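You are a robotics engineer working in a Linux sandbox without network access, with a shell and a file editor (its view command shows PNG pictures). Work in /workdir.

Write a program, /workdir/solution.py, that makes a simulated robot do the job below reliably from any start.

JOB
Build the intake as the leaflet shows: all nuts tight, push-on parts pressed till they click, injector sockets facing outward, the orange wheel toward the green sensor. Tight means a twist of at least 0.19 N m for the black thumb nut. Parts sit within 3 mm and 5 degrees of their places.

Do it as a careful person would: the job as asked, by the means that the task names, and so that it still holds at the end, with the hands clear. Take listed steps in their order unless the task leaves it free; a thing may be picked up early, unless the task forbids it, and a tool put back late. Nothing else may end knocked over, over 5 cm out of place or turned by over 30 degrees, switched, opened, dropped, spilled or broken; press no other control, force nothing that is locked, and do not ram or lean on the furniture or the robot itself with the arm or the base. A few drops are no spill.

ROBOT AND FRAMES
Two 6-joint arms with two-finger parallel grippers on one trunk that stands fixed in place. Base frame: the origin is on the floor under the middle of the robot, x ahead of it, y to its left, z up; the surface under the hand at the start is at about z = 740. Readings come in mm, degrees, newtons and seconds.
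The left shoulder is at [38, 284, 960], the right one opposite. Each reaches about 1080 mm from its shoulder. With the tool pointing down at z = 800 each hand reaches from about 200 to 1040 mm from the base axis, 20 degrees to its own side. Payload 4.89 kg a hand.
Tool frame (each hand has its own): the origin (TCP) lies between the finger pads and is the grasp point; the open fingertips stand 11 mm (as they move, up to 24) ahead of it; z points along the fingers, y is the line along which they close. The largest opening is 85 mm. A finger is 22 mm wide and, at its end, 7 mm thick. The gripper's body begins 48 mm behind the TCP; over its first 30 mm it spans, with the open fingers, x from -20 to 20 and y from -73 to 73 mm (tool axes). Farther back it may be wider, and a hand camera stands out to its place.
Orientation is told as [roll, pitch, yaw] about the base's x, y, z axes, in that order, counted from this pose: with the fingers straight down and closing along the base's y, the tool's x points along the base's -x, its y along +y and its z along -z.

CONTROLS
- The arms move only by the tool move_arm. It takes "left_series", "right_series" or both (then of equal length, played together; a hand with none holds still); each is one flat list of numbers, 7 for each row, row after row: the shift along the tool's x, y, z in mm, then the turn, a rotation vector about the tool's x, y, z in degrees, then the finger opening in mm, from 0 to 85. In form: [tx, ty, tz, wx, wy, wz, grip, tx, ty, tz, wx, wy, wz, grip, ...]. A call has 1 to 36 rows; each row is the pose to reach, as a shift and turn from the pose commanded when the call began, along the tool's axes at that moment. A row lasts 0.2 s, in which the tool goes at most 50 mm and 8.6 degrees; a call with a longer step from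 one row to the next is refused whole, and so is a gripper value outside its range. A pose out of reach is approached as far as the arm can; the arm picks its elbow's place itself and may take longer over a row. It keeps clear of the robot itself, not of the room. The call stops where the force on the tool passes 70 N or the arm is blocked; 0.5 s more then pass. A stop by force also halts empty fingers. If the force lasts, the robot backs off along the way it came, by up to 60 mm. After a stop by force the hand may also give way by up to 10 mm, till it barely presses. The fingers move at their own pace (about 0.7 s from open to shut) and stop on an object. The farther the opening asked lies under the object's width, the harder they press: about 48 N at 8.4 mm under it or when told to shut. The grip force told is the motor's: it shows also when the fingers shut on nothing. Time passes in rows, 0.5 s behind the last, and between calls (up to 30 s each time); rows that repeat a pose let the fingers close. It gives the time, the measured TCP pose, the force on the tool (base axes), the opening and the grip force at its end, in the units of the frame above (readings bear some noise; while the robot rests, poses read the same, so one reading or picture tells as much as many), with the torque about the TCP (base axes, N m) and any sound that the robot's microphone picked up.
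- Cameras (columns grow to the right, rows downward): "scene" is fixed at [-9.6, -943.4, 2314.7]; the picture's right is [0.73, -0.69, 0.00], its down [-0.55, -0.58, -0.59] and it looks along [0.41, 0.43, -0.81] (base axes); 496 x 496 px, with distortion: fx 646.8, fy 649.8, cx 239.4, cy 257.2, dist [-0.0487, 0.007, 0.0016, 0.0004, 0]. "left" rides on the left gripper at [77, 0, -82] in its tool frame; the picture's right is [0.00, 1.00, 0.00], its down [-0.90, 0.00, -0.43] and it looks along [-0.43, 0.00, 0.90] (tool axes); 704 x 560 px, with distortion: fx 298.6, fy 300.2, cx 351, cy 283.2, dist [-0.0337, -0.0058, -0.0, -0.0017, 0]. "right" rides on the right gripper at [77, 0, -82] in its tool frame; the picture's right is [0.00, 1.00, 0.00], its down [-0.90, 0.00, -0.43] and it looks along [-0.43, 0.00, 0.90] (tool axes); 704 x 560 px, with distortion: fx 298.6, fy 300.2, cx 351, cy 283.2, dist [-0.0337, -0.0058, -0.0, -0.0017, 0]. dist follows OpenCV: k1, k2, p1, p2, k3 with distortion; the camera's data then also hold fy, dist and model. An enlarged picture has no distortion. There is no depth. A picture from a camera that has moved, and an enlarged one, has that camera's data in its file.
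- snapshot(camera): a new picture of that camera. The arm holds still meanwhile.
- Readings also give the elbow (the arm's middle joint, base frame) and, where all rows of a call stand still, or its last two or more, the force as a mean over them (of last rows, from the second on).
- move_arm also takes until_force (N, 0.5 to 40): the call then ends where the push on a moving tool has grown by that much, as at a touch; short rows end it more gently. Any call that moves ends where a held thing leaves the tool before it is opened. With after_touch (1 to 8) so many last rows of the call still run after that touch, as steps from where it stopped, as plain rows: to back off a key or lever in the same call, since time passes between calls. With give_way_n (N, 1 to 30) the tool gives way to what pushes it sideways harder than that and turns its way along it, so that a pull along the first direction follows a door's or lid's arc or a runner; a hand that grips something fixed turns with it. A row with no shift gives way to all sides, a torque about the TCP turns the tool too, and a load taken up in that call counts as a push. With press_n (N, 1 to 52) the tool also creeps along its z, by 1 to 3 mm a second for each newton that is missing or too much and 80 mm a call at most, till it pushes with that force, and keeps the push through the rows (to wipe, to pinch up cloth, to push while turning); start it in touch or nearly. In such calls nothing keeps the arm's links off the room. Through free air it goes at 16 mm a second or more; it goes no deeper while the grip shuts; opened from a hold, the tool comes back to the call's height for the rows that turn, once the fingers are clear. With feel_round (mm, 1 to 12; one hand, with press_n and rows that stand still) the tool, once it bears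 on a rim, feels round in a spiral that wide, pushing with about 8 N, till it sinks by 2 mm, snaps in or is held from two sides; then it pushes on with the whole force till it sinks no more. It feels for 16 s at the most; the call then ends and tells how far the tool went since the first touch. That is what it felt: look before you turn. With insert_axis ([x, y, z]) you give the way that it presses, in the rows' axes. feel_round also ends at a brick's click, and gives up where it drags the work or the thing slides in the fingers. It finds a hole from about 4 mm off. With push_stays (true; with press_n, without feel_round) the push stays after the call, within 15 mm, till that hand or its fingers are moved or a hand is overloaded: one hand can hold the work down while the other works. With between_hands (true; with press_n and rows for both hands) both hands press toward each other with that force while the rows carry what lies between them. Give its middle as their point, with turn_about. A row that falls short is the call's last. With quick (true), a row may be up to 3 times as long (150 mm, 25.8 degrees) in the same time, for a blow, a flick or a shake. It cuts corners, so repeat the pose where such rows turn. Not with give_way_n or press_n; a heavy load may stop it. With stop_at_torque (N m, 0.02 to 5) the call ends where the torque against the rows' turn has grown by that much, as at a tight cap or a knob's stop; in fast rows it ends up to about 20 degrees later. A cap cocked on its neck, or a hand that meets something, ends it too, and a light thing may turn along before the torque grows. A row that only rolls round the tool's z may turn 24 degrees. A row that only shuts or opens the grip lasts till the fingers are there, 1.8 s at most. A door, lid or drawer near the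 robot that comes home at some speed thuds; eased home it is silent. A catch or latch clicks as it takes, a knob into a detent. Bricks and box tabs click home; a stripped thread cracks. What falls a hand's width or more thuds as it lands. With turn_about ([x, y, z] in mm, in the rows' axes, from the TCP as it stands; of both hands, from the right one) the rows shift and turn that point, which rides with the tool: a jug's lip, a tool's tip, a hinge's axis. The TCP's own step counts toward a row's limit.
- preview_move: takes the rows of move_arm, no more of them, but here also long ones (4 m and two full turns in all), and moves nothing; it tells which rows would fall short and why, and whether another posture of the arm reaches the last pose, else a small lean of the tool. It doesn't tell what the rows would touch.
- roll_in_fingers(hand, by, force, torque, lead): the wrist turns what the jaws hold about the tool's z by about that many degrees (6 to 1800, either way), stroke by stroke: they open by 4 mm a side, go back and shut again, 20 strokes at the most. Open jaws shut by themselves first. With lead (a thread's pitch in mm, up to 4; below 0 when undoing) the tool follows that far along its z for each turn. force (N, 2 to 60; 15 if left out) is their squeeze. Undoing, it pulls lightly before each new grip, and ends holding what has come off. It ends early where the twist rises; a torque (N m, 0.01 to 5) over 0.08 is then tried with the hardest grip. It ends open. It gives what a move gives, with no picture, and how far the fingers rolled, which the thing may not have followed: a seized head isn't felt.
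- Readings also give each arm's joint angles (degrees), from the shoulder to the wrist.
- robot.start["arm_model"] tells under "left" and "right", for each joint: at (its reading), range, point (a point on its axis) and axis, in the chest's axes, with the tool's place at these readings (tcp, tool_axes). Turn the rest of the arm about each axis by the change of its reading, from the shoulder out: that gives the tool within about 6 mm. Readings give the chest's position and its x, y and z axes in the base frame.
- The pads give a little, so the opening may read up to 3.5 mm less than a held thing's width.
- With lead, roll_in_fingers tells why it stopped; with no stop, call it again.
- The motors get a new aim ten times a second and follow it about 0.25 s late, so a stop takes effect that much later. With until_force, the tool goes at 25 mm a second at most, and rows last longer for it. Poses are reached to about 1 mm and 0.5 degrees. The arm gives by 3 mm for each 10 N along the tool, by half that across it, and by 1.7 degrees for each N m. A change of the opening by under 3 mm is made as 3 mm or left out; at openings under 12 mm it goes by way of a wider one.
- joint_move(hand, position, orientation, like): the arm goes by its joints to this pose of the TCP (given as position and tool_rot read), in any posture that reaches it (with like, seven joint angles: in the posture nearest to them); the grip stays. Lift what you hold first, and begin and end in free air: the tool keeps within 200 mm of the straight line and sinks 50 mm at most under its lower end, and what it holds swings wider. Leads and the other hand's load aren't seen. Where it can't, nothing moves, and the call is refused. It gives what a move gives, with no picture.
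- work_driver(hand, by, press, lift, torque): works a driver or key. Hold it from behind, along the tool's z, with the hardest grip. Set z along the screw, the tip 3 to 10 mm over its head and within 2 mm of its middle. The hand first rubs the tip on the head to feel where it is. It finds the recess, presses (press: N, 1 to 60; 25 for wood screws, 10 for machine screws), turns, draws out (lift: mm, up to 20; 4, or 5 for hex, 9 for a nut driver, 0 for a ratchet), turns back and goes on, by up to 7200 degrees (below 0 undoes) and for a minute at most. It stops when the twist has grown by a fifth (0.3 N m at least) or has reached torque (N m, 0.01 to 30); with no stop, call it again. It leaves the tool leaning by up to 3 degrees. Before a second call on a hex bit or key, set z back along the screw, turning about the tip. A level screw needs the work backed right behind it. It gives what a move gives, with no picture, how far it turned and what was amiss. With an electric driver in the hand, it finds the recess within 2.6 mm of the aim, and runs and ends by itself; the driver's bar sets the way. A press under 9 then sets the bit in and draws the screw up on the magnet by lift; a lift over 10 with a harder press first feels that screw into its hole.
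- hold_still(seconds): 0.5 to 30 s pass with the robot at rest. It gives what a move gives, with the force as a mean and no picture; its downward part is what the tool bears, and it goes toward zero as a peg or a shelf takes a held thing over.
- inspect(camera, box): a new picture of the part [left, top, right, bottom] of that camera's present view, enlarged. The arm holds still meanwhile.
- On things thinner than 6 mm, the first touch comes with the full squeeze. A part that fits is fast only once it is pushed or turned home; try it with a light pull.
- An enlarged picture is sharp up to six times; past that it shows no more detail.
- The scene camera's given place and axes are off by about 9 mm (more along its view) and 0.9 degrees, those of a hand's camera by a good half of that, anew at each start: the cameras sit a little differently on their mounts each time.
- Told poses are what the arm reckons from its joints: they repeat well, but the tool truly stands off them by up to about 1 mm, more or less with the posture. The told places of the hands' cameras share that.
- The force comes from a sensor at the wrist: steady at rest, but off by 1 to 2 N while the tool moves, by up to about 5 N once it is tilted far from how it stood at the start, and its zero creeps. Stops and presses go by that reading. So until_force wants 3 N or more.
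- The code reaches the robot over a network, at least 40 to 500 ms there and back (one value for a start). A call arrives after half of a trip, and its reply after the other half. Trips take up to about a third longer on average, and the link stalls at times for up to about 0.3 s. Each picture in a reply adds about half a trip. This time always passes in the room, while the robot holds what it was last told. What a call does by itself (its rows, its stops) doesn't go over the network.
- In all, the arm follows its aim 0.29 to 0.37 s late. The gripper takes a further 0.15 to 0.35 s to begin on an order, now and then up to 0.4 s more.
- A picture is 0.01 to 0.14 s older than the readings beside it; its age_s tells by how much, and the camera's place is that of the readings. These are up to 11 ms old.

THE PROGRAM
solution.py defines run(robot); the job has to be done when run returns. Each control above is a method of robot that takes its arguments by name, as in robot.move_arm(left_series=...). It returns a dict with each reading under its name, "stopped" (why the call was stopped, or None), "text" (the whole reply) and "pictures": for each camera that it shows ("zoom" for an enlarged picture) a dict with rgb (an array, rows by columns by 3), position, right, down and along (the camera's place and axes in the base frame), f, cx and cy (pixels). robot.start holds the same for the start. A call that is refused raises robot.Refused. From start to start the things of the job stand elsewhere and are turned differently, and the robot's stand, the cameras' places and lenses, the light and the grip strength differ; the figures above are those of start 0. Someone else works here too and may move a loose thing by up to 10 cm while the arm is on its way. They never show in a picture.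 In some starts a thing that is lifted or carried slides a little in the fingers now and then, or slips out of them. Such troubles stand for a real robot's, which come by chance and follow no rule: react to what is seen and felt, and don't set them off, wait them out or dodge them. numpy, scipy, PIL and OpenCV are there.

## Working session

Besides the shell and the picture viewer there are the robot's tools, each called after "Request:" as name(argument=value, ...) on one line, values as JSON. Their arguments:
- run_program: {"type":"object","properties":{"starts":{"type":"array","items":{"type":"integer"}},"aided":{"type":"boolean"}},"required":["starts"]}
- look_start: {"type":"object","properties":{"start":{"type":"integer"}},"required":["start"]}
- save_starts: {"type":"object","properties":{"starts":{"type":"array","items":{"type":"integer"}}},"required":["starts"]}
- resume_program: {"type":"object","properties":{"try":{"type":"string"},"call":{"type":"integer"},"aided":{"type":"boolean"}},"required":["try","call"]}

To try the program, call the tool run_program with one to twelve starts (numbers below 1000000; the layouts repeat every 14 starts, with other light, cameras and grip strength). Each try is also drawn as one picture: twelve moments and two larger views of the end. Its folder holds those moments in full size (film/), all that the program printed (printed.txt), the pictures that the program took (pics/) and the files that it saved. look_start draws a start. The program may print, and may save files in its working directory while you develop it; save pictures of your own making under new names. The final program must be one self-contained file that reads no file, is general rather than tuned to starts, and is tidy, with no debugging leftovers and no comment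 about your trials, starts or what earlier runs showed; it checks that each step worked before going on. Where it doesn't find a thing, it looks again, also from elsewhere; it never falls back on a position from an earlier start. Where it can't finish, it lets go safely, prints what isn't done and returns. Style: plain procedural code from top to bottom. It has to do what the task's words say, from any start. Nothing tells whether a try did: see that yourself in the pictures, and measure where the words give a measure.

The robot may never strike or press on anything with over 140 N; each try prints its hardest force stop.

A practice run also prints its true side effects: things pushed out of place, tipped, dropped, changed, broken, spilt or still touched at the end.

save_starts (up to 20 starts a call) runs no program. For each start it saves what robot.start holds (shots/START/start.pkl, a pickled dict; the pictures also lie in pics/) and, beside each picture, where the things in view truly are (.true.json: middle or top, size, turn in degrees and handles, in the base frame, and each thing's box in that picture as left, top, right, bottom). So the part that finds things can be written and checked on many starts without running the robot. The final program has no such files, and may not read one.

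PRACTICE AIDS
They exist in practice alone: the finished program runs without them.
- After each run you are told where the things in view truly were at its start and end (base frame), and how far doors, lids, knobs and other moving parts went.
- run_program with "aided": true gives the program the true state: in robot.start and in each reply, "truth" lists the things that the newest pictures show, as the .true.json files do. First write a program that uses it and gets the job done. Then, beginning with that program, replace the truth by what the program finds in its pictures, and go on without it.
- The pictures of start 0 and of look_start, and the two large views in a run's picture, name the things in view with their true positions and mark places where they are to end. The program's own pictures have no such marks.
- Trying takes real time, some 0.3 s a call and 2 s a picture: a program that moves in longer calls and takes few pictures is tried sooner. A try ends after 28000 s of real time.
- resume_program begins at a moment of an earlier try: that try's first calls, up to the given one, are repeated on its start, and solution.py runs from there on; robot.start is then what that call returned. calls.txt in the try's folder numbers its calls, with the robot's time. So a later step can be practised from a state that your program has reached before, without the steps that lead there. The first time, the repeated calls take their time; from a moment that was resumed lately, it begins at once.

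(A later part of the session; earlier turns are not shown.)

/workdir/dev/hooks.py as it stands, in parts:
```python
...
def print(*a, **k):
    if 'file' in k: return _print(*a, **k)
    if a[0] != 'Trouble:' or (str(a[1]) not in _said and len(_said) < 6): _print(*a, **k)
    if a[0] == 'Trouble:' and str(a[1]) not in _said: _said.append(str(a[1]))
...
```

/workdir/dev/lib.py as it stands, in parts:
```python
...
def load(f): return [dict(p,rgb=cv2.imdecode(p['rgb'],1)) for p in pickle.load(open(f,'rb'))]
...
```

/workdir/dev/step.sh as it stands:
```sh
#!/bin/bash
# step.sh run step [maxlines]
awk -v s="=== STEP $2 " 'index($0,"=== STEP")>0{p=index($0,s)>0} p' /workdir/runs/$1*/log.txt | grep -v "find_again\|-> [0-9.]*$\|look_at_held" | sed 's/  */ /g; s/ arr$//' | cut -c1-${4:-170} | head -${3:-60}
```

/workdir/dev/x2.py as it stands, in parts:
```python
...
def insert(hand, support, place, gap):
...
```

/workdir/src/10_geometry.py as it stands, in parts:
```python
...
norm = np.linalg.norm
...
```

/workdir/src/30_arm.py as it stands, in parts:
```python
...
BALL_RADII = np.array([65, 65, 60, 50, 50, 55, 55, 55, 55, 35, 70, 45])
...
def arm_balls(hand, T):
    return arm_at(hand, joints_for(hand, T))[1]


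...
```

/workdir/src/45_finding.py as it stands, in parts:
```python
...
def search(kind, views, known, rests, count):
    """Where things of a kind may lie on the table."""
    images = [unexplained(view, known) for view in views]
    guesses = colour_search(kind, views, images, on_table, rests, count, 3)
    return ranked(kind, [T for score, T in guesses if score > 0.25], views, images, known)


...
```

```bash
cd /workdir && cat > dev/t_guard.py <<'P'
import sys; sys.path.insert(0,'dev')
from lib import *
import re
H={n:dict(name=n,side=s,shoulder=np.array([60,420*s,960])) for n,s in (('left',1),('right',-1))}
d=pickle.load(open('runs/024_start11/guard.pkl','rb'))
ok=[]
for name,rows,oa,text in d:
    h=H[name]; o=H['left' if name=='right' else 'right']
    a=arm_balls(h,rows); b=arm_balls(o,oa)
    gaps=norm(a[:,:,None]-b[None,None],axis=-1)-BALL_RADII[:,None]-BALL_RADII
    g=gaps.min((1,2))
    if 'other arm' in text:
        bad=[int(x) for x in re.search(r'row ([\d, ]+) \(',text).group(1).split(',')]
        k=bad[0]-1
        print(name,'bad rows',bad,'gap before/at',g[max(k-2,0):k+2].round(),np.unravel_index(gaps[k].argmin(),gaps[k].shape),rows[k][:3,3].round(), re.search('short by (\S+ mm)',text).group(1), a[k][gaps[k].min(1).argmin()].round())
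    elif 'every' in text:
        k=g.argmin(); ok.append((g[k],name,np.unravel_index(gaps[k].argmin(),gaps[k].shape),rows[k][:3,3].round()))
for x in sorted(ok,key=lambda x:x[0])[:25]: print(x)
print(arm_balls(H['right'],d[0][2]).round())
P
python dev/t_guard.py; dev/step.sh 023_start53 8 60 200 | head -80
```

```text
left bad rows [8, 9] gap before/at [154. 124.  99.  95.] (np.int64(7), np.int64(0)) [ 336. -210.  780.] 7.0 mm [ 251. -251. 1002.]
left bad rows [11, 12, 13] gap before/at [94. 68. 48. 37.] (np.int64(6), np.int64(0)) [ 337. -323.  815.] 40.0 mm [ 204. -258. 1031.]
left bad rows [13, 14, 15, 16] gap before/at [123. 106.  94.  86.] (np.int64(6), np.int64(0)) [ 413. -363.  814.] 23.0 mm [ 245. -295. 1003.]
left bad rows [9, 10] gap before/at [111.  66.  24.   9.] (np.int64(7), np.int64(0)) [ 354. -309.  895.] 15.0 mm [ 234. -259. 1099.]
left bad rows [11, 12, 13] gap before/at [88. 88. 93. 84.] (np.int64(6), np.int64(0)) [ 336. -380.  778.] 19.0 mm [ 254. -341. 1024.]
right bad rows [11, 12, 13] gap before/at [115. 106. 105.  95.] (np.int64(6), np.int64(0)) [410. 387. 805.] 7.0 mm [ 266.  306. 1008.]
right bad rows [9, 10] gap before/at [127.  98.  75.  59.] (np.int64(6), np.int64(0)) [358. 302. 819.] 8.0 mm [ 218.  212. 1021.]
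right bad rows [14] gap before/at [62. 28.  9.] (np.int64(7), np.int64(0)) [290. 282. 939.] 18.0 mm [ 232.  251. 1172.]
(np.float64(-21.78552532154619), 'left', (np.int64(10), np.int64(11)), array([ 496., -517., 1000.]))
(np.float64(14.180112870109411), 'left', (np.int64(6), np.int64(0)), array([ 345., -436.,  915.]))
(np.float64(30.760212797983286), 'right', (np.int64(8), np.int64(10)), array([404., 428., 943.]))
(np.float64(31.562814158740366), 'left', (np.int64(10), np.int64(11)), array([ 422., -462.,  987.]))
(np.float64(33.24261222630665), 'right', (np.int64(6), np.int64(0)), array([318., 171., 865.]))
(np.float64(37.40270733980179), 'right', (np.int64(7), np.int64(0)), array([358., 269., 872.]))
(np.float64(43.98463083340283), 'right', (np.int64(6), np.int64(0)), array([362., 274., 978.]))
(np.float64(49.621462993169246), 'right', (np.int64(7), np.int64(10)), array([371., 421., 808.]))
(np.float64(57.96741929893443), 'left', (np.int64(7), np.int64(6)), array([ 397., -346.,  945.]))
(np.float64(59.25504692443005), 'right', (np.int64(6), np.int64(0)), array([329., 448., 878.]))
(np.float64(68.64024675322631), 'left', (np.int64(7), np.int64(11)), array([ 375., -347.,  779.]))
(np.float64(68.82219559137533), 'right', (np.int64(7), np.int64(11)), array([437., 306., 773.]))
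(np.float64(69.9039845883911), 'left', (np.int64(7), np.int64(10)), array([ 302., -365.,  862.]))
(np.float64(74.4389064580827), 'left', (np.int64(8), np.int64(11)), array([ 459., -549.,  823.]))
(np.float64(75.24888263088343), 'left', (np.int64(6), np.int64(0)), array([ 364., -135.,  923.]))
(np.float64(75.2671834518589), 'left', (np.int64(7), np.int64(10)), array([ 433., -372.,  845.]))
(np.float64(81.61748968070995), 'left', (np.int64(6), np.int64(0)), array([ 438., -337.,  907.]))
(np.float64(88.7632017633619), 'left', (np.int64(6), np.int64(0)), array([ 481., -133.,  992.]))
(np.float64(88.82837852547104), 'right', (np.int64(8), np.int64(11)), array([495., 457., 867.]))
(np.float64(95.80037453387243), 'left', (np.int64(6), np.int64(0)), array([ 324., -366.,  937.]))
(np.float64(100.37984951823697), 'right', (np.int64(7), np.int64(10)), array([362., 216., 880.]))
(np.float64(100.69733511533573), 'left', (np.int64(9), np.int64(11)), array([ 566., -465.,  868.]))
(np.float64(102.34880933069428), 'left', (np.int64(7), np.int64(0)), array([288., -11., 954.]))
(np.float64(102.66814239598045), 'left', (np.int64(7), np.int64(0)), array([ 337., -137.,  883.]))
(np.float64(110.68892847632344), 'left', (np.int64(7), np.int64(0)), array([ 354., -358.,  946.]))
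[[ 108. -280. 1166.]
 [  67. -247. 1372.]
 [ -21. -353. 1372.]
 [  98. -452. 1348.]
 [ 188. -526. 1330.]
 [ 277. -600. 1311.]
 [ 363. -497. 1311.]
 [ 440. -561. 1311.]
 [ 440. -560. 1211.]
 [ 357. -560. 1163.]
 [ 440. -560. 1131.]
 [ 440. -560. 1076.]]
 344 1045.0 === STEP 8 blue trumpet cpu 162
 344 1045.0 route_for blue trumpet[ 729. -248. 767.]
 344 1045.0 -> leg[right w50 (6, 4, 0) last=True cost3.8]
 344 1045.0 route_for blue trumpet[ 484. -375. 767.]
 344 1045.0 -> leg[right w50 (6, 4, 0) last=True cost3.2]
 345 1048.7 examine blue trumpet[ 484. -375. 767.] leg[right w50 (6, 4, 0) last=True cost3.2]
 349 1056.2 search blue trumpet [349] 6 1.52(0.83)@485,-375,767/0 1.48(0.84)@485,-375,767/0 0.92(0.22)@501,-374,763/85 0.83(0.31)@491,-374,767/180 0.83(0.22)@490,-369,763/85
 349 1056.2 fit blue trumpet v [349] q0.84 [ 0. 0. -0.] [ 0. -0. -0.]
 349 1056.2 fit blue trumpet v [349] q0.83 [ 0. -0. -0.] [ 0. -0. -0.2]
 349 1056.2 -> True
 349 1056.2 route_for blue trumpet[ 485. -375. 767.]
 349 1056.2 -> leg[right w50 (6, 4, 0) last=True cost3.2]
 349 1056.2 pick_up blue trumpet[ 485. -375. 767.] leg[right w50 (6, 4, 0) last=True cost3.2]
 351 1060.1 fit blue trumpet v [351] q0.88 [-0. -0.2 0. ] [ 0. -0. 0.]
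 351 1060.1 grasp right blue trumpet[ 485. -375. 767.] [ 485.1 -375.2 801.8]l0 50
 353 1064.6 grip 0 -> 49.3 force 50.0
 354 1066.2 insert right base[623. 30. 786.] [ 0. 32. 38.5]l180 6
 354 1066.2 line_up right base[623. 30. 786.] [ 0. 32. 38.5]l180 True
 355 1068.0 REPLY move_arm {'stopped': 'stopped in row 5 (right hand): the held thing left the tool; the commanded pose is now the measured one'}
 355 1068.0 SLIP right at [ 528.7 -345. 858.7] rel base [-128.6 -375. 119.4] pick ('blue trumpet', [485.0, -375.0, 802.0], 1060.1) w 14.3 2.0 None ['insert', 'line_up']
 355 1068.0 TROUBLE the blue trumpet slipped out
 355 1068.0 lose blue trumpet[ 528. -345. 824.]
 356 1070.2 === STEP 8 blue trumpet cpu 165
 356 1070.2 look_for blue trumpet
 360 1077.6 search blue trumpet [358, 360] 4 1.24(0.50)@397,-402,763/85 0.74(0.26)@398,-402,764/87 0.64(0.20)@409,-400,767/0 0.25(0.15)@367,-419,763/84
 360 1077.6 route_for blue trumpet[ 729. -248. 767.]
 360 1077.6 -> leg[right w50 (6, 4, 0) last=True cost3.8]
 360 1077.6 route_for blue trumpet[ 397. -402. 763.]
 360 1077.6 -> leg[left w50 (6, 4, 0) last=False cost8.9]
 361 1082.3 examine blue trumpet[ 729. -248. 767.] leg[right w50 (6, 4, 0) last=True cost3.8]
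 364 1085.4 search blue trumpet [364] 6 1.60(0.85)@730,-248,767/0 1.45(0.85)@730,-248,767/0 0.83(0.32)@736,-249,767/180 0.63(0.21)@734,-251,763/86 0.59(0.18)@747,-250,763/85
 364 1085.4 fit blue trumpet v [364] q0.85 [ 0. 0. -0.] [ 0. -0. 0.3]
 364 1085.4 fit blue trumpet v [364] q0.84 [-0. -0. -0.] [ 0. -0. 0.5]
 364 1085.4 -> True
 364 1085.4 route_for blue trumpet[ 730. -248. 767.]
 364 1085.4 -> leg[right w50 (6, 4, 0) last=True cost3.8]
 364 1085.4 pick_up blue trumpet[ 730. -248. 767.] leg[right w50 (6, 4, 0) last=True cost3.8]
 366 1089.1 fit blue trumpet v [366] q0.90 [ 0.2 -0. 0. ] [ 0. -0. 0.]
 366 1089.1 grasp right blue trumpet[ 730. -248. 767.] [ 730.2 -247.9 801.8]l0 50
 368 1093.6 grip 0 -> 48.4 force 50.9
 369 1095.2 insert right base[623. 30. 786.] [ 0. 32. 38.5]l180 6
 369 1095.2 line_up right base[623. 30. 786.] [ 0. 32. 38.5]l180 True
 372 1102.2 fit blue trumpet v [372] q0.83 [-0.4 0. -0.1] [-0.1 -0.1 -0. ]
 372 1102.2 fit blue trumpet v [372] q0.83 [-0.4 0. -0.1] [-0.1 -0.1 -0. ]
 373 1102.2 fit base v [373, 372] q0.65 [ 0.3 -0. 0.8] [0. 0. 0.2]
 373 1102.2 press right [657.3 61.7 840.1]l0 14
 380 1112.8 PRESS 14.4/1 0.0/1 -0.1/5 -0.1/11 -0.2/14 -0.2/20 -0.2/3 lat [0.1 0.1] [-2.2 -4.1]
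 382 1116.8 check_seated right blue trumpet[658. 62. 805.] [657.6 62.1 778.6]l180
 383 1116.8 fit blue trumpet v [383] q0.84 [-0.3 -0.4 -0.1] [ 0.1 -0.2 -0. ]
 383 1116.8 fit blue trumpet v [383] q0.85 [-0.3 -0.4 -0.1] [ 0.1 -0.2 -0. ]/workdir/dev/t_guard.py:15: SyntaxWarning: invalid escape sequence '\S'
  print(name,'bad rows',bad,'gap before/at',g[max(k-2,0):k+2].round(),np.unravel_index(gaps[k].argmin(),gaps[k].shape),rows[k][:3,3].round(), re.search('short by (\S+ mm)',text).group(1), a[k][gaps[k].min(1).argmin()].round())
```

```bash
cd /workdir && cat >> dev/t_guard.py <<'P'
good=[];bad=[]
for name,rows,oa,text in d:
    h=H[name]; a=arm_balls(h,rows)*[1,h['side'],1]
    if 'other arm' in text:
        b=[int(x) for x in re.search(r'row ([\d, ]+) \(',text).group(1).split(',')]
        bad.append(a[b[0]-1]); good+=list(a[:b[0]-1])
    elif 'every' in text: good+=list(a)
good=np.array(good);bad=np.array(bad); print(len(good),len(bad))
res=[]
for c in itertools.product(range(-40,161,20),range(-460,-200,20),range(860,1100,20)):
    g=(norm(good-c,axis=-1)-BALL_RADII).min(1); b=(norm(bad-c,axis=-1)-BALL_RADII).min(1)
    res.append(((g<b.max()).sum(),c,b.round(),g.min().round()))
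for r in sorted(res,key=lambda r:r[0])[:8]: print(r)
for c in ((38,-284,960),(60,-420,960),(50,-350,960)):
    g=(norm(good-c,axis=-1)-BALL_RADII).min(1); b=(norm(bad-c,axis=-1)-BALL_RADII).min(1); print(c,b.round(),np.sort(g)[:12].round())
P
python dev/t_guard.py 2>/dev/null| tail -13; grep -n "did not get through" -B12 runs/023_start53/log.txt | sed -n 1,40p | cut -c1-220
```

```text
 [ 440. -560. 1076.]]
3153 8
(np.int64(0), (20, -360, 960), array([204., 167., 183., 189., 188., 201., 199., 202.]), np.float64(204.0))
(np.int64(0), (40, -340, 960), array([178., 142., 159., 165., 168., 178., 172., 178.]), np.float64(179.0))
(np.int64(0), (60, -340, 960), array([160., 125., 140., 146., 149., 159., 157., 159.]), np.float64(163.0))
(np.int64(0), (80, -340, 960), array([142., 110., 121., 127., 130., 140., 142., 140.]), np.float64(143.0))
(np.int64(0), (80, -340, 980), array([139., 102., 117., 131., 124., 136., 137., 137.]), np.float64(141.0))
(np.int64(0), (80, -320, 960), array([134., 101., 117., 123., 132., 137., 130., 134.]), np.float64(141.0))
(np.int64(0), (100, -340, 980), array([122.,  87.,  98., 113., 105., 117., 121., 118.]), np.float64(123.0))
(np.int64(0), (100, -320, 960), array([116.,  85.,  98., 104., 113., 118., 116., 115.]), np.float64(124.0))
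(38, -284, 960) [156. 128. 157. 158. 177. 179. 148. 171.] [150. 160. 163. 169. 180. 188. 188. 190. 193. 194. 196. 196.]
(60, -420, 960) [203. 156. 172. 178. 164. 185. 192. 193.] [163. 172. 180. 184. 187. 187. 196. 204. 204. 208. 209. 210.]
(50, -350, 960) [173. 138. 152. 158. 159. 170. 170. 171.] [174. 175. 177. 180. 181. 182. 182. 187. 189. 189. 192. 194.]
459- 372 1102.2     fit blue trumpet v [372] q0.83 [-0.4  0.  -0.1] [-0.1 -0.1 -0. ]
460- 372 1102.2     fit blue trumpet v [372] q0.83 [-0.4  0.  -0.1] [-0.1 -0.1 -0. ]
461- 373 1102.2    fit base v [373, 372] q0.65 [ 0.3 -0.   0.8] [0.  0.  0.2]
462- 373 1102.2   press right [657.3  61.7 840.1]l0 14
463- 380 1112.8    PRESS 14.4/1 0.0/1 -0.1/5 -0.1/11 -0.2/14 -0.2/20 -0.2/3 lat [0.1 0.1] [-2.2 -4.1]
464- 382 1116.8  check_seated right blue trumpet[658.  62. 805.] [657.6  62.1 778.6]l180
465- 383 1116.8   fit blue trumpet v [383] q0.84 [-0.3 -0.4 -0.1] [ 0.1 -0.2 -0. ]
466- 383 1116.8   fit blue trumpet v [383] q0.85 [-0.3 -0.4 -0.1] [ 0.1 -0.2 -0. ]
467- 383 1116.8  === STEP 9 blue trumpet cpu 171
468- 383 1116.8  route_for blue trumpet[ 397. -402.  763.] arr
469- 383 1116.8   -> leg[left w50 (6, 4, 0) last=False cost8.9]
470- 383 1116.8  examine blue trumpet[ 397. -402.  763.] leg[left w50 (6, 4, 0) last=False cost8.9]
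471: 386 1131.9   TROUBLE the left arm did not get through: None
472- 386 1131.9  === STEP 9 blue trumpet cpu 171
473- 386 1131.9  route_for blue trumpet[ 397. -402.  763.] arr
474- 386 1131.9   -> leg[left w50 (6, 4, 0) last=False cost8.9]
475- 386 1131.9  examine blue trumpet[ 397. -402.  763.] leg[left w50 (6, 4, 0) last=False cost8.9]
476: 387 1133.8   TROUBLE the left arm did not get through: None
477- 387 1133.8  === STEP 9 blue trumpet cpu 172
478- 387 1133.8  route_for blue trumpet[ 397. -402.  763.] arr
479- 387 1133.8   -> leg[left w50 (6, 4, 0) last=False cost8.9]
480- 387 1133.8  examine blue trumpet[ 397. -402.  763.] leg[left w50 (6, 4, 0) last=False cost8.9]
481: 388 1135.5   TROUBLE the left arm did not get through: None
482- 388 1135.5  === STEP 9 blue trumpet cpu 173
483- 388 1135.5  route_for blue trumpet[ 397. -402.  763.] arr
484- 388 1135.5   -> leg[left w50 (6, 4, 0) last=False cost8.9]
485- 388 1135.5  examine blue trumpet[ 397. -402.  763.] leg[left w50 (6, 4, 0) last=False cost8.9]
486: 389 1137.3   TROUBLE the left arm did not get through: None
487- 389 1137.3  === STEP 9 blue trumpet cpu 174
488- 389 1137.3  route_for blue trumpet[ 397. -402.  763.] arr
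489- 389 1137.3   -> leg[left w50 (6, 4, 0) last=False cost8.9]
490- 389 1137.3  examine blue trumpet[ 397. -402.  763.] leg[left w50 (6, 4, 0) last=False cost8.9]
491: 390 1139.1   TROUBLE the left arm did not get through: None
492- 390 1139.1  === STEP 9 blue trumpet cpu 175
493- 390 1139.1  route_for blue trumpet[ 397. -402.  763.] arr
494- 390 1139.1   -> leg[left w50 (6, 4, 0) last=False cost8.9]
495- 390 1139.1  examine blue trumpet[ 397. -402.  763.] leg[left w50 (6, 4, 0) last=False cost8.9]
496: 391 1141.0   TROUBLE the left arm did not get through: None
497- 391 1141.0  === STEP 9 blue trumpet cpu 175
498- 391 1141.0  route_for blue trumpet[ 397. -402.  763.] arr
```

```bash
cd /workdir && dev/step.sh 023_start50 12 70 230 | tail -32; echo; dev/step.sh 023_start48 12 75 250 | cut -c1-260 | sed -n 14,75p
```

```text
 384 1047.7 fit nut v [384] q0.71 [-0. 0. 0.] [-0. 0. 0.7]
 384 1047.7 fit nut v [384] q0.70 [0. 0. 0.] [-0. 0. 0.8]
 384 1047.7 -> True
 384 1047.7 route_for nut[730. 329. 748.]
 384 1047.7 -> leg[left w23 (6, 4, 0) last=True cost4.0]
 384 1047.7 pick_up nut[730. 329. 748.] leg[left w23 (6, 4, 0) last=True cost4.0]
 386 1052.3 fit nut v [386] q0.80 [ 0. 0.2 -0. ] [ 0. 0. -0.]
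 386 1052.3 grasp left nut[730. 329. 747.] [729.6 328.9 767.7]l0 23.20
 388 1057.0 grip 0 -> 23.1 force 52.7
 389 1058.6 insert left base[ 723. -121. 787.] [-16. 168. 66.]l180 6
 389 1058.6 line_up left base[ 723. -121. 787.] [-16. 168. 66.]l180 True
 391 1063.3 fit nut v [391] q0.81 [-0.6 -0. -0.1] [-0. -0.1 0. ]
 391 1063.3 fit nut v [391] q0.83 [-1.1 0. 0.4] [-0. -0.6 0. ]
 392 1063.3 fit base v [392, 391] q0.52 [ 0.8 1.2 -1.1] [-0. 0.1 -0.1]
 392 1063.3 start_thread left [742.2 49. 832.8]l0
 393 1065.8 . [ 0.7 0. 11.7] F [-1.1 -1. -0.3] M [0.15, -0.16, -0.03] w 23.1
 394 1067.3 . [0.2 0.1 6.4] F [-0.7 -0.8 0.4] M [0.15, -0.14, 0.0] w 23.1
 395 1072.7 . [0.3 0.2 6.1] F [-1.9 -0.7 2.8] M [0.13, -0.2, 0.02] w 23.1
 396 1074.0 . [0.3 0.2 6.1] F [-1.9 -0.8 -1.4] M [0.16, -0.19, -0.02] w 23.1
 397 1075.0 . [0.3 0.2 6.1] F [-1.5 -1.4 0.2] M [0.24, -0.2, -0.02] w 23.1
 397 1075.0 -> True
 397 1075.0 tighten left [742.2 49. 832.8]l0
 400 1140.2 REPLY roll_in_fingers {'fingers rolled': 880.0, 'strokes': 6}
 400 1140.2 . [0.9 0.2 4.7] F [-2. -0.9 -0.6] M [0.14, -0.26, -0.02] w 34.8
 401 1202.1 REPLY roll_in_fingers {'fingers rolled': 900.0, 'strokes': 6}
 401 1202.1 . [-0.2 0.1 2.3] F [-1.5 -0.2 -0.9] M [0.04, -0.18, 0.0] w 34.8
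 402 1227.9 REPLY roll_in_fingers {'stopped': 'the twist at the wrist rose to the torque asked for', 'fingers rolled': 134.0, 'strokes': 3}
 402 1227.9 . [0.1 0.1 2.1] F [-0.9 -0.6 0.3] M [0.09, -0.12, 0.0] w 33.9
 403 1229.5 -> True
 403 1229.5 check_seated left nut[742. 49. 815.] [742.1 48.8 805.6]l180
 404 1229.5 fit nut v [404] q0.81 [ 0.3 -0.2 0.6] [-0. 0. 0.]
 404 1229.5 fit nut v [404] q0.81 [0.3 0.1 1.1] [ 0.2 0.1 -0. ]

 385 992.4 fit nut v [385] q0.77 [ 0.1 -0.2 -0. ] [-0. 0. -0.]
 385 992.4 grasp left nut[711. 293. 747.] [710.7 292.6 767.7]l0 23.20
 387 996.8 grip 0 -> 22.4 force 55.9
 388 998.3 insert left base[ 823. -170. 786.] [-16. 168. 66.]l180 6
 388 998.3 line_up left base[ 823. -170. 786.] [-16. 168. 66.]l180 True
 390 1003.5 fit nut v [390] q0.88 [-0.2 0.1 0.3] [-0. 0.3 0. ]
 390 1003.5 fit nut v [390] q0.89 [-0.6 0. 0.8] [-0. -0.1 0. ]
 391 1003.5 fit base v [391, 390] q0.46 [-1.5 0.2 -1.5] [-0.1 -0.3 0.2]
 393 1005.2 fit nut v [393] q0.88 [-0.1 0. 0.1] [-0. -0. 0.]
 393 1005.2 fit nut v [393] q0.88 [-0.4 0. 0.5] [-0. -0.3 0. ]
 394 1005.2 fit base v [394, 393] q0.45 [-1.6 0.3 -2. ] [-0.1 -0.3 0.1]
 394 1005.2 start_thread left [840.3 -1.3 831. ]l0
 395 1007.0 . [ 0.3 -0.1 11.8] F [-0.2 0.2 -0.1] M [-0.05, -0.01, 0.04] w 22.4
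 396 1008.2 . [ 1. -0.5 9.3] F [-0.1 -0.7 1.1] M [0.03, -0.06, 0.02] w 22.1
 397 1013.6 . [ 0.2 -0.8 8.9] F [-1.4 -1.8 3.4] M [0.1, 0.21, 0.01] w 22.1
 398 1014.7 . [ 0.6 -0.5 14. ] F [-0.1 -0.9 0.2] M [0.13, 0.0, 0.0] w 22.1
 398 1014.7 -> False
 399 1016.4 line_up left base[ 823. -170. 786.] [-16. 168. 66.]l180 False
 402 1023.0 fit nut v [402] q0.38 [-0. 0. 0.2] [-0. 0.6 0. ]
 402 1023.0 fit nut v [402] q0.78 [-1.4 -0. -0. ] [-0.1 18.3 0. ]
 403 1023.0 fit base v [403, 402] q0.47 [-1.5 0.5 -1.8] [-0.1 -0.3 0.2]
 405 1025.2 fit nut v [405] q0.81 [-0. 0. 0.] [ 0. 0. -0.]
 405 1025.2 fit nut v [405] q0.81 [-0.1 0. 0.2] [-0. 0. -0.]
 406 1025.2 fit base v [406, 405] q0.44 [0.2 0.2 0.3] [0.1 0.1 0.4]
 408 1026.9 fit nut v [408] q0.81 [-0. 0. 0.] [-0. -0. 0.]
 408 1026.9 fit nut v [408] q0.81 [-0.1 0. 0.1] [-0. -0.1 0. ]
 409 1026.9 fit base v [409, 408] q0.46 [-0.1 0.4 0.6] [0. 0.1 0.3]
 409 1026.9 start_thread left [834.7 0.6 832.5]l18
 410 1028.6 . [-0. -0.2 11.8] F [-0.3 -0.7 -1. ] M [0.08, -0.09, 0.05] w 22.1
 411 1030.0 . [ 0.4 -0.8 5. ] F [ 3.1 -3.3 -1.1] M [0.08, 0.06, 0.02] w 22.1
 412 1035.3 . [-0.2 -1.2 4.6] F [-0.4 -4.2 2.4] M [-0.14, -0.16, 0.13] w 22.1
 413 1036.6 . [-0.2 -1.3 4.6] F [-2.4 0.1 -0.4] M [-0.14, -0.15, 0.06] w 22.1
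 414 1037.7 . [-0.2 -1.1 4.6] F [-6.1 -2.9 -0.7] M [-0.35, -0.14, 0.1] w 22.1
 414 1037.7 -> True
 414 1037.7 tighten left [834.7 0.6 832.5]l18
 418 1097.5 REPLY roll_in_fingers {'stopped': 'the grip shut on nothing', 'fingers rolled': 221.0, 'strokes': 5}
 418 1097.5 . [-4.2 0.5 17.7] F [ 0.4 -1.4 -0.9] M [0.16, 0.0, 0.05] w 0.0
 419 1099.0 -> False
 419 1099.0 TROUBLE the nut did not come tight
 419 1099.0 === STEP 12 nut cpu 127
 419 1099.0 route_for nut[838. -0. 831.]
 419 1099.0 -> leg[left w23 (6, 4, 0) last=True cost5.4]
 419 1099.0 route_for nut[1047. 125. 748.]
 420 1102.5 examine nut[838. -0. 831.] leg[left w23 (6, 4, 0) last=True cost5.4]
 423 1106.3 search nut [423] 0 
 423 1106.3 search nut [422] 0 
 426 1110.5 search nut [423, 426] 0 
 426 1110.5 search nut [425] 9 1.08(0.57)@913,-10,752/89 0.98(0.31)@922,-9,748/180 0.97(0.31)@923,-2,752/89 0.91(0.37)@913,-12,752/92 0.89(0.29)@914,7,752/88
 426 1110.5 search_perched nut[838. -0. 831.] (dict,dict) n21 25
 426 1110.5 search nut [423, 426] 13 1.47(0.71)@842,-2,818/0 1.21(0.46)@839,-2,821/86 1.14(0.44)@839,-2,821/88 1.13(0.43)@843,-3,819/64 1.12(0.47)@840,-2,820/2
 426 1110.5 fit nut v [423, 426] q0.71 [-0. 0. -0.] [ 0.1 0. -1.3]
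 426 1110.5 fit nut v [423, 426] q0.71 [ 0. -0. -0.] [-0. 0. 0.2]
 426 1110.5 fit nut v [423, 426] q0.71 [-0. 0. 0.] [-0. -0. 0.1]
 426 1110.5 -> True
 426 1110.5 route_for nut[842. -2. 818.]
 426 1110.5 -> leg[right w23 (6, 4, 0) last=True cost5.3]
 426 1110.5 pick_up nut[842. -2. 818.] leg[right w23 (6, 4, 0) last=True cost5.3]
 431 1136.6 fit nut v [431] q0.89 [-0.4 0.7 -0. ] [-0. 0. -0.]
 431 1136.6 grasp right nut[842. -2. 818.] [842.1 -1.5 838.3]l0 23.20
 433 1141.0 grip 0 -> 22.4 force 55.8
 434 1142.8 REPLY move_arm {'stopped': 'stopped in row 4 (right hand): the held thing left the tool; the commanded pose is now the measured one'}
 434 1142.8 SLIP right at [842.3 -1.4 864.5] rel base [-15.7 168.5 125. ] pick ('nut', [842.0, -2.0, 838.0], 1136.6) w 0.0 42.3 None ['pick_up']
```

```bash
cd /workdir && cat src/20_shapes.py | sed -n 1,151p | cut -c1-200; grep -n "^def \|^[A-Z_]* =" src/40_vision.py src/45_finding.py
```

```text
# ---------------------------------------------------------------- the kit
# Each part's frame lies in the middle of its underside, turned as it is when fitted.
# The base's x points from the injector bosses to the tray, its y to the left.

ROW = (96, 32, -32, -96)
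BOSS_X = -78
RAIL_STUDS = [(-106, 64), (-106, -64)]
COVER_STUDS = [(-16, 168), (-16, -168)]


def base_pieces():
    pieces = block('steel', (-121, 51.5), (-185, 185), (0, 10))
    pieces += block('slate', (-44, 44), (-138, 138), (42.5, 46.5), 17)
    for y in ROW:
        pieces += lathe('slate', [(10, 13), (26, 13)], (BOSS_X, y, 0)) + ring('dark', 6.2, (BOSS_X, y, 26))
        pieces += lathe('dark', [(10, 23.7), (16, 23.7), (16, 21.5), (42.5, 21.5)], (0, y, 0))
        pieces += ring('dark', 18.2, (0, y, 46.5))
    for s in (1, -1):
        pieces += block('slate', sorted((s * 40, s * 44)), (-121, 121), (46.5, 62))
        pieces += block('slate', (-27, 27), sorted((s * 134, s * 138)), (46.5, 62))
    for studs, top in ((RAIL_STUDS, 80.4), (COVER_STUDS, 62.2)):
        tip = top + (12.2 if studs is RAIL_STUDS else 10.3)
        for x, y in studs:
            pieces += lathe('steel', [(10, 7), (top, 7), (top, 3), (tip - 2, 3), (tip, 1.8)], (x, y, 0))
    return pieces


def cover_pieces():
    pieces = block('dark', (-44, 44), (-134.5, 134.5), (0, 42), 19, 11)
    pieces += lathe('steel', [(42, 24), (48, 24), (48, 20), (56.5, 20), (58, 18.6)]) + ring('dark', 14.8, (0, 0, 58))
    pieces += block('steel', (-11, 11), (68, 96), (42, 45)) + lathe('steel', [(45, 3.4), (51, 3.4), (52, 2.4)], (0, 82, 0))
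    pieces += lathe('brass', [(42, 10), (45, 10), (45, 4.9), (52, 4.9), (53, 3.9)], (0, -82, 0))
    for x, y in COVER_STUDS:
        pieces += block('steel', (x - 11, x + 11), sorted((y * 0.77, y * 178 / 168)), (0, 4)) + ring('dark', 3.4, (x, y, 4))
    return pieces


def rail_pieces():
    pieces = block('red', (-9.5, 9.5), (-110, 110), (9.7, 27))
    pieces += lathe('blue', [(-133, 4), (-129.5, 5.8), (-118, 5.8), (-118, 7.6), (116, 7.6)], (0, 0, 18), Y)
    for y in ROW:
        pieces += lathe('red', [(0, 9), (9.7, 9)], (0, y, 0))
    for _, y in RAIL_STUDS:
        pieces += block('red', (-38, -9), (y - 10, y + 10), (20.5, 27), 2) + ring('dark', 3.5, (-28, y, 27))
    return pieces


def trumpet_pieces(wall, mouth, core, top):
    return (lathe(wall, [(0, 17.7), (8, 17.7), (8, 21), (11, 21), (11, 18), (top - 12, 18), (top - 4, 20.3)])
            + lathe(mouth, [(top - 4, 20.3), (top - 2, 25), (top, 25)]) + ring(mouth, 22, (0, 0, top))
            + disc(core, 13, (0, 0, top)) + disc(core, 14, (0, 0, 0), -1))


PIECES = {
    'base': base_pieces(),
    'cover': cover_pieces(),
    'rail': rail_pieces(),
    'leaflet': [solid('white', outline(94, 213) + (94, 0), outline(2, 213) + (154, 0), 0, 263)],
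    'holder': block('white', (-92, 92), (-20, 20), (0, 14))
    + [ring('slate', 6.8, (x, 0, 14))[0] for x in (-69, -23, 23, 69)],
    'injector': lathe('chrome', [(0, 4.7), (1.3, 6), (10, 6), (10, 8.5), (21, 8.5)])
    + lathe('yellow', [(21, 8.5), (38, 8.5), (40, 7)]) + lathe('chrome', [(40, 5), (50.6, 5), (52, 3.7)])
    + block('dark', (-18.8, -6), (-6.3, 6.3), (26, 37)),
    'nut': lathe('dark', [(0, 7.2), (4.2, 7.2), (4.2, 11.6), (14.3, 11.6), (15, 11)]) + ring('dark', 4.1, (0, 0, 15))
    + ring('dark', 4.1, (0, 0, 0), -1),
    'blue trumpet': trumpet_pieces('blue', 'blue', 'blue', 54),
    'silver trumpet': trumpet_pieces('mirror', 'steel', 'chrome', 36),
    'green sensor': lathe('brass', [(0, 9.5), (9, 9.5)]) + lathe('green', [(9, 8.5), (24, 8.5), (26, 7)])
    + ring('dark', 4.5, (0, 0, 26)) + ring('dark', 5.2, (0, 0, 0), -1),
    'grey sensor': block('slate', (-10, 10), (-14, 14), (0, 10), 1.7) + block('slate', (-10, 10), (-14, 14), (10, 16), 1.7)
    + block('slate', (-10, 10), (-14, 14), (16, 16.8), 1.7, 1.2) + block('dark', (-4.4, 4.4), (-6, 6), (16.8, 25), 1)
    + ring('dark', 3.8, (0, 0, 0), -1),
    'restrictor': lathe('white', [(0, 24.5), (13.4, 24.5), (17.4, 19.1), (39.4, 13.7), (44.2, 14.6), (49.2, 23.3), (52.3, 23.3),
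                                  (52.3, 20), (60.5, 20), (62, 18.6)]) + ring('steel', 21.5, (0, 0, 0), -1)
    + ring('steel', 15.8, (0, 0, 62)),
    'throttle': lathe('mirror', [(0, 24.3), (26.3, 24.3)]) + lathe('steel', [(26.3, 19.8), (34.7, 19.8), (36.2, 18.4)])
    + disc('steel', 25, (0, 0, 26.3)) + ring('brass', 15.2, (0, 0, 36.2)) + lathe('orange', [(-34.2, 12), (-28.6, 12)], (0, 0, 16.8), Y),
    'filter': lathe('dark', [(0, 24.9), (11, 24.9), (11, 28.6), (15, 28.6)]) + lathe('maroon', [(15, 27.6), (51, 22.6)])
    + lathe('steel', [(51, 23.2), (54, 23.2)]),
}

# How a thing can rest on the table, as (tilt of its axis, spin about it); the likeliest come first.
UPRIGHT, UPSIDE_DOWN = (0, 0), (180, 0)
RESTS = {
    'injector': [(tilt, spin) for tilt in (90, 78, 102) for spin in (97, -97)] + [(63, 180), UPRIGHT],
    'nut': [UPRIGHT, UPSIDE_DOWN, (90, 0)],
    'rail': [UPRIGHT, UPSIDE_DOWN, (90, 0), (35, 180)],
    'blue trumpet': [UPRIGHT, UPSIDE_DOWN, (85, 0)],
    'silver trumpet': [UPRIGHT, UPSIDE_DOWN, (81, 0)],
    'green sensor': [(93, 0), UPRIGHT, UPSIDE_DOWN],
    'grey sensor': [(90, 0), (90, 90), UPRIGHT],
    'restrictor': [(91, 0), UPRIGHT, UPSIDE_DOWN],
    'throttle': [UPRIGHT, UPSIDE_DOWN, (90, 25), (90, 155), (90, -45), (90, -135)],
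    'filter': [UPRIGHT, UPSIDE_DOWN, (98, 0)],
}
# These have to point the right way; their last piece, the socket or the wheel, shows it.
MARKED = ('injector', 'throttle')
ROUND = ('nut', 'blue trumpet', 'silver trumpet', 'green sensor', 'restrictor', 'filter')


def fingertip(opening):
    """How far the fingertips stand ahead of the TCP."""
    return np.sqrt(57.15 ** 2 - (opening / 2 - 6.4) ** 2) - 33.3


def pad_pieces(opening):
    pieces, h, tip = [], opening / 2, fingertip(opening)
    for s in (1, -1):
        for inner, outer in ((0, 1.4), (1.4, 6.6)):
            pieces += block('steel', (-11, 11), sorted((s * (h + inner), s * (h + outer))), (tip - 37.5, tip - 3.7))
        pieces += [solid('steel', outline(11, 3.3), outline(7, 3.3), tip - 3.7, tip, pose(s * (h + 3.3) * Y))]
    return pieces


@functools.lru_cache(None)
def gripper_pieces(opening):
    pieces, h, tip = pad_pieces(opening), opening / 2, fingertip(opening)
    for s in (1, -1):
        knuckle, heel = (0, s * (h + 7.5), tip - 42.5), (0, s * (h + 25), tip - 48.5)
        pieces += block('dark', (-8, 8), sorted((s * (h + 6.6), s * (h + 13.2))), (tip - 42, tip - 10))
        pieces += bar('dark', knuckle, heel, 14, 6.5) + bar('dark', (0, s * 13, -77), knuckle, 17.5, 6.3)
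        pieces += bar('dark', (0, s * 58, -75), heel, 14, 8)
    return pieces + block('dark', (-20, 20), (-38, 38), (-80, -48))


WRIST_PIECES = (lathe('dark', [(-190, 41), (-80, 38), (-70, 30)]) + block('dark', (-57, -35), (-20, 20), (-125, -83))
                + block('dark', (35, 75), (-7, 7), (-124, -93)) + block('dark', (64, 102), (-15, 15), (-113, -75)))


@functools.lru_cache(None)
def model(kind):
    """What the cameras and the planner need to know about one kind of thing."""
    pieces = PIECES[kind]
    solids = [p for p in pieces if 'rings' in p]
    corners = np.vstack([r for p in solids for r in p['rings']])
    centre = (corners.min(0) + corners.max(0)) / 2
    radius = norm(corners - centre, axis=1).max()
    points, normals, colours = surface_samples(pieces, radius / 30)
    random = np.random.default_rng(0)
    shares = {c: np.mean(colours == c) for c in sorted(set(colours))}
    chance = np.array([shares[c] for c in colours]) ** -0.5
    spots = random.choice(len(points), 120, replace=False, p=chance / chance.sum())
    outward = unit(random.normal(size=(70, 3)))
    tips = corners[(corners @ outward.T).argmax(0)]
    rests = np.array([turn(tilt * Y) @ turn(spin * Z) for tilt, spin in RESTS.get(kind, [UPRIGHT])])
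    rests = rests @ pose(-centre)
    return dict(solids=solids, corners=corners, centre=centre, radius=radius, skin=points, skin_normals=normals,
                edges=edge_samples(pieces, min(3.01, 0.5 + radius / 50)),
                spots=points[spots], normals=normals[spots], colours=[list(SHADES).index(c) for c in colours[spots]],
                tips=tips, halo=tips + (3 + radius / 25) * outward, outward=outward,
                rests=shifted(rests, -apply(rests, corners)[..., 2].min(1)[:, None] * Z))
src/40_vision.py:3:CAMERA = pose([76.7, 0, -82], rot(-25.55 * Y) @ rot(90 * Z))
src/40_vision.py:6:SHADES = {
src/40_vision.py:13:SHADE_POINTS = np.array(list(SHADES.values()), np.float32) * np.float32([1, 1, 0.3])
src/40_vision.py:14:UNSEEN = len(SHADES)
src/40_vision.py:15:AGREEMENT = 2 * np.exp(-((SHADE_POINTS[:, None] - SHADE_POINTS) ** 2).sum(2) / 0.1) - 1
src/40_vision.py:19:AGREEMENT = np.c_[AGREEMENT, np.zeros(UNSEEN), np.minimum(AGREEMENT, 0.2)]
src/40_vision.py:20:BARE = np.r_[1, 1, np.full(UNSEEN - 2, -1), 0, np.ones(UNSEEN)]
src/40_vision.py:23:def make_view(picture, hand):
src/40_vision.py:34:def project(view, points):
src/40_vision.py:39:def inside(view, pixels, margin=0):
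src/40_vision.py:43:def lookup(view, image, points):
src/40_vision.py:50:def blot_out(view, image, solids, T, margin):
src/40_vision.py:60:def shades(view):
src/40_vision.py:78:def unexplained(view, known):
src/40_vision.py:86:def discounted(view, known):
src/40_vision.py:98:def colour_scores(kind, poses, views, images):
src/40_vision.py:120:def same_pose(kind, A, B, mm, degrees):
src/40_vision.py:129:def places_on_table(step):
src/40_vision.py:134:def colour_search(kind, views, images, allowed, rests, count, per_place):
src/40_vision.py:170:def visible_edges(m, T, view, known):
src/40_vision.py:183:def tone(view):
src/40_vision.py:189:def edge_scores(edges, poses, view, tolerance):
src/40_vision.py:205:def edge_offsets(view, points, directions, reach):
src/40_vision.py:228:def descend(m, T, expected, give, axes, views, edges, reaches):
src/40_vision.py:251:def fit_edges(m, expected, views, give, known=(), axes=np.eye(3), count=0, tolerance=0.5):
src/40_vision.py:275:def fit_spin(m, T, view, known):
src/40_vision.py:282:def fit_likely(kind, expected, view, narrow, wide, known=(), axes=np.eye(3), **changes):
src/40_vision.py:291:def camera_mount(view, opening, give, count):
src/45_finding.py:3:KIT = {'base': 1, 'leaflet': 1, 'cover': 1, 'holder': 1, 'rail': 1, 'blue trumpet': 2, 'filter': 1, 'injector': 4,
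src/45_finding.py:5:LEAST_MERIT = {'base': 0.75, 'leaflet': 0.6, 'injector': 0.55, 'throttle': 0.7}
src/45_finding.py:6:GOOD_FIT = 0.5
src/45_finding.py:9:def find_table(views):
src/45_finding.py:19:def on_table(points, margin=0):
src/45_finding.py:24:def others(thing=None):
src/45_finding.py:29:def centre_of(thing):
src/45_finding.py:33:def overlap(kind, T, known):
src/45_finding.py:41:def nearest_views(views, kind, T, count):
src/45_finding.py:49:def on_the_table(kind, T):
src/45_finding.py:53:def at_rest(kind, T):
src/45_finding.py:61:def fit_resting(kind, T, views, known, shift):
src/45_finding.py:70:def fit_perched(kind, T, views, known, shift):
src/45_finding.py:79:def fit_leaflet(T, views):
src/45_finding.py:92:def ranked(kind, guesses, views, images, known, perched=False):
src/45_finding.py:105:def best_first(found):
src/45_finding.py:109:def search(kind, views, known, rests, count):
src/45_finding.py:116:def search_near(thing, views, known, reach):
src/45_finding.py:129:def settled(kind, places, turns, heights):
src/45_finding.py:137:def best_apart(kind, poses, scores, count, per_place):
src/45_finding.py:147:def search_perched(thing, views, known, reach):
```

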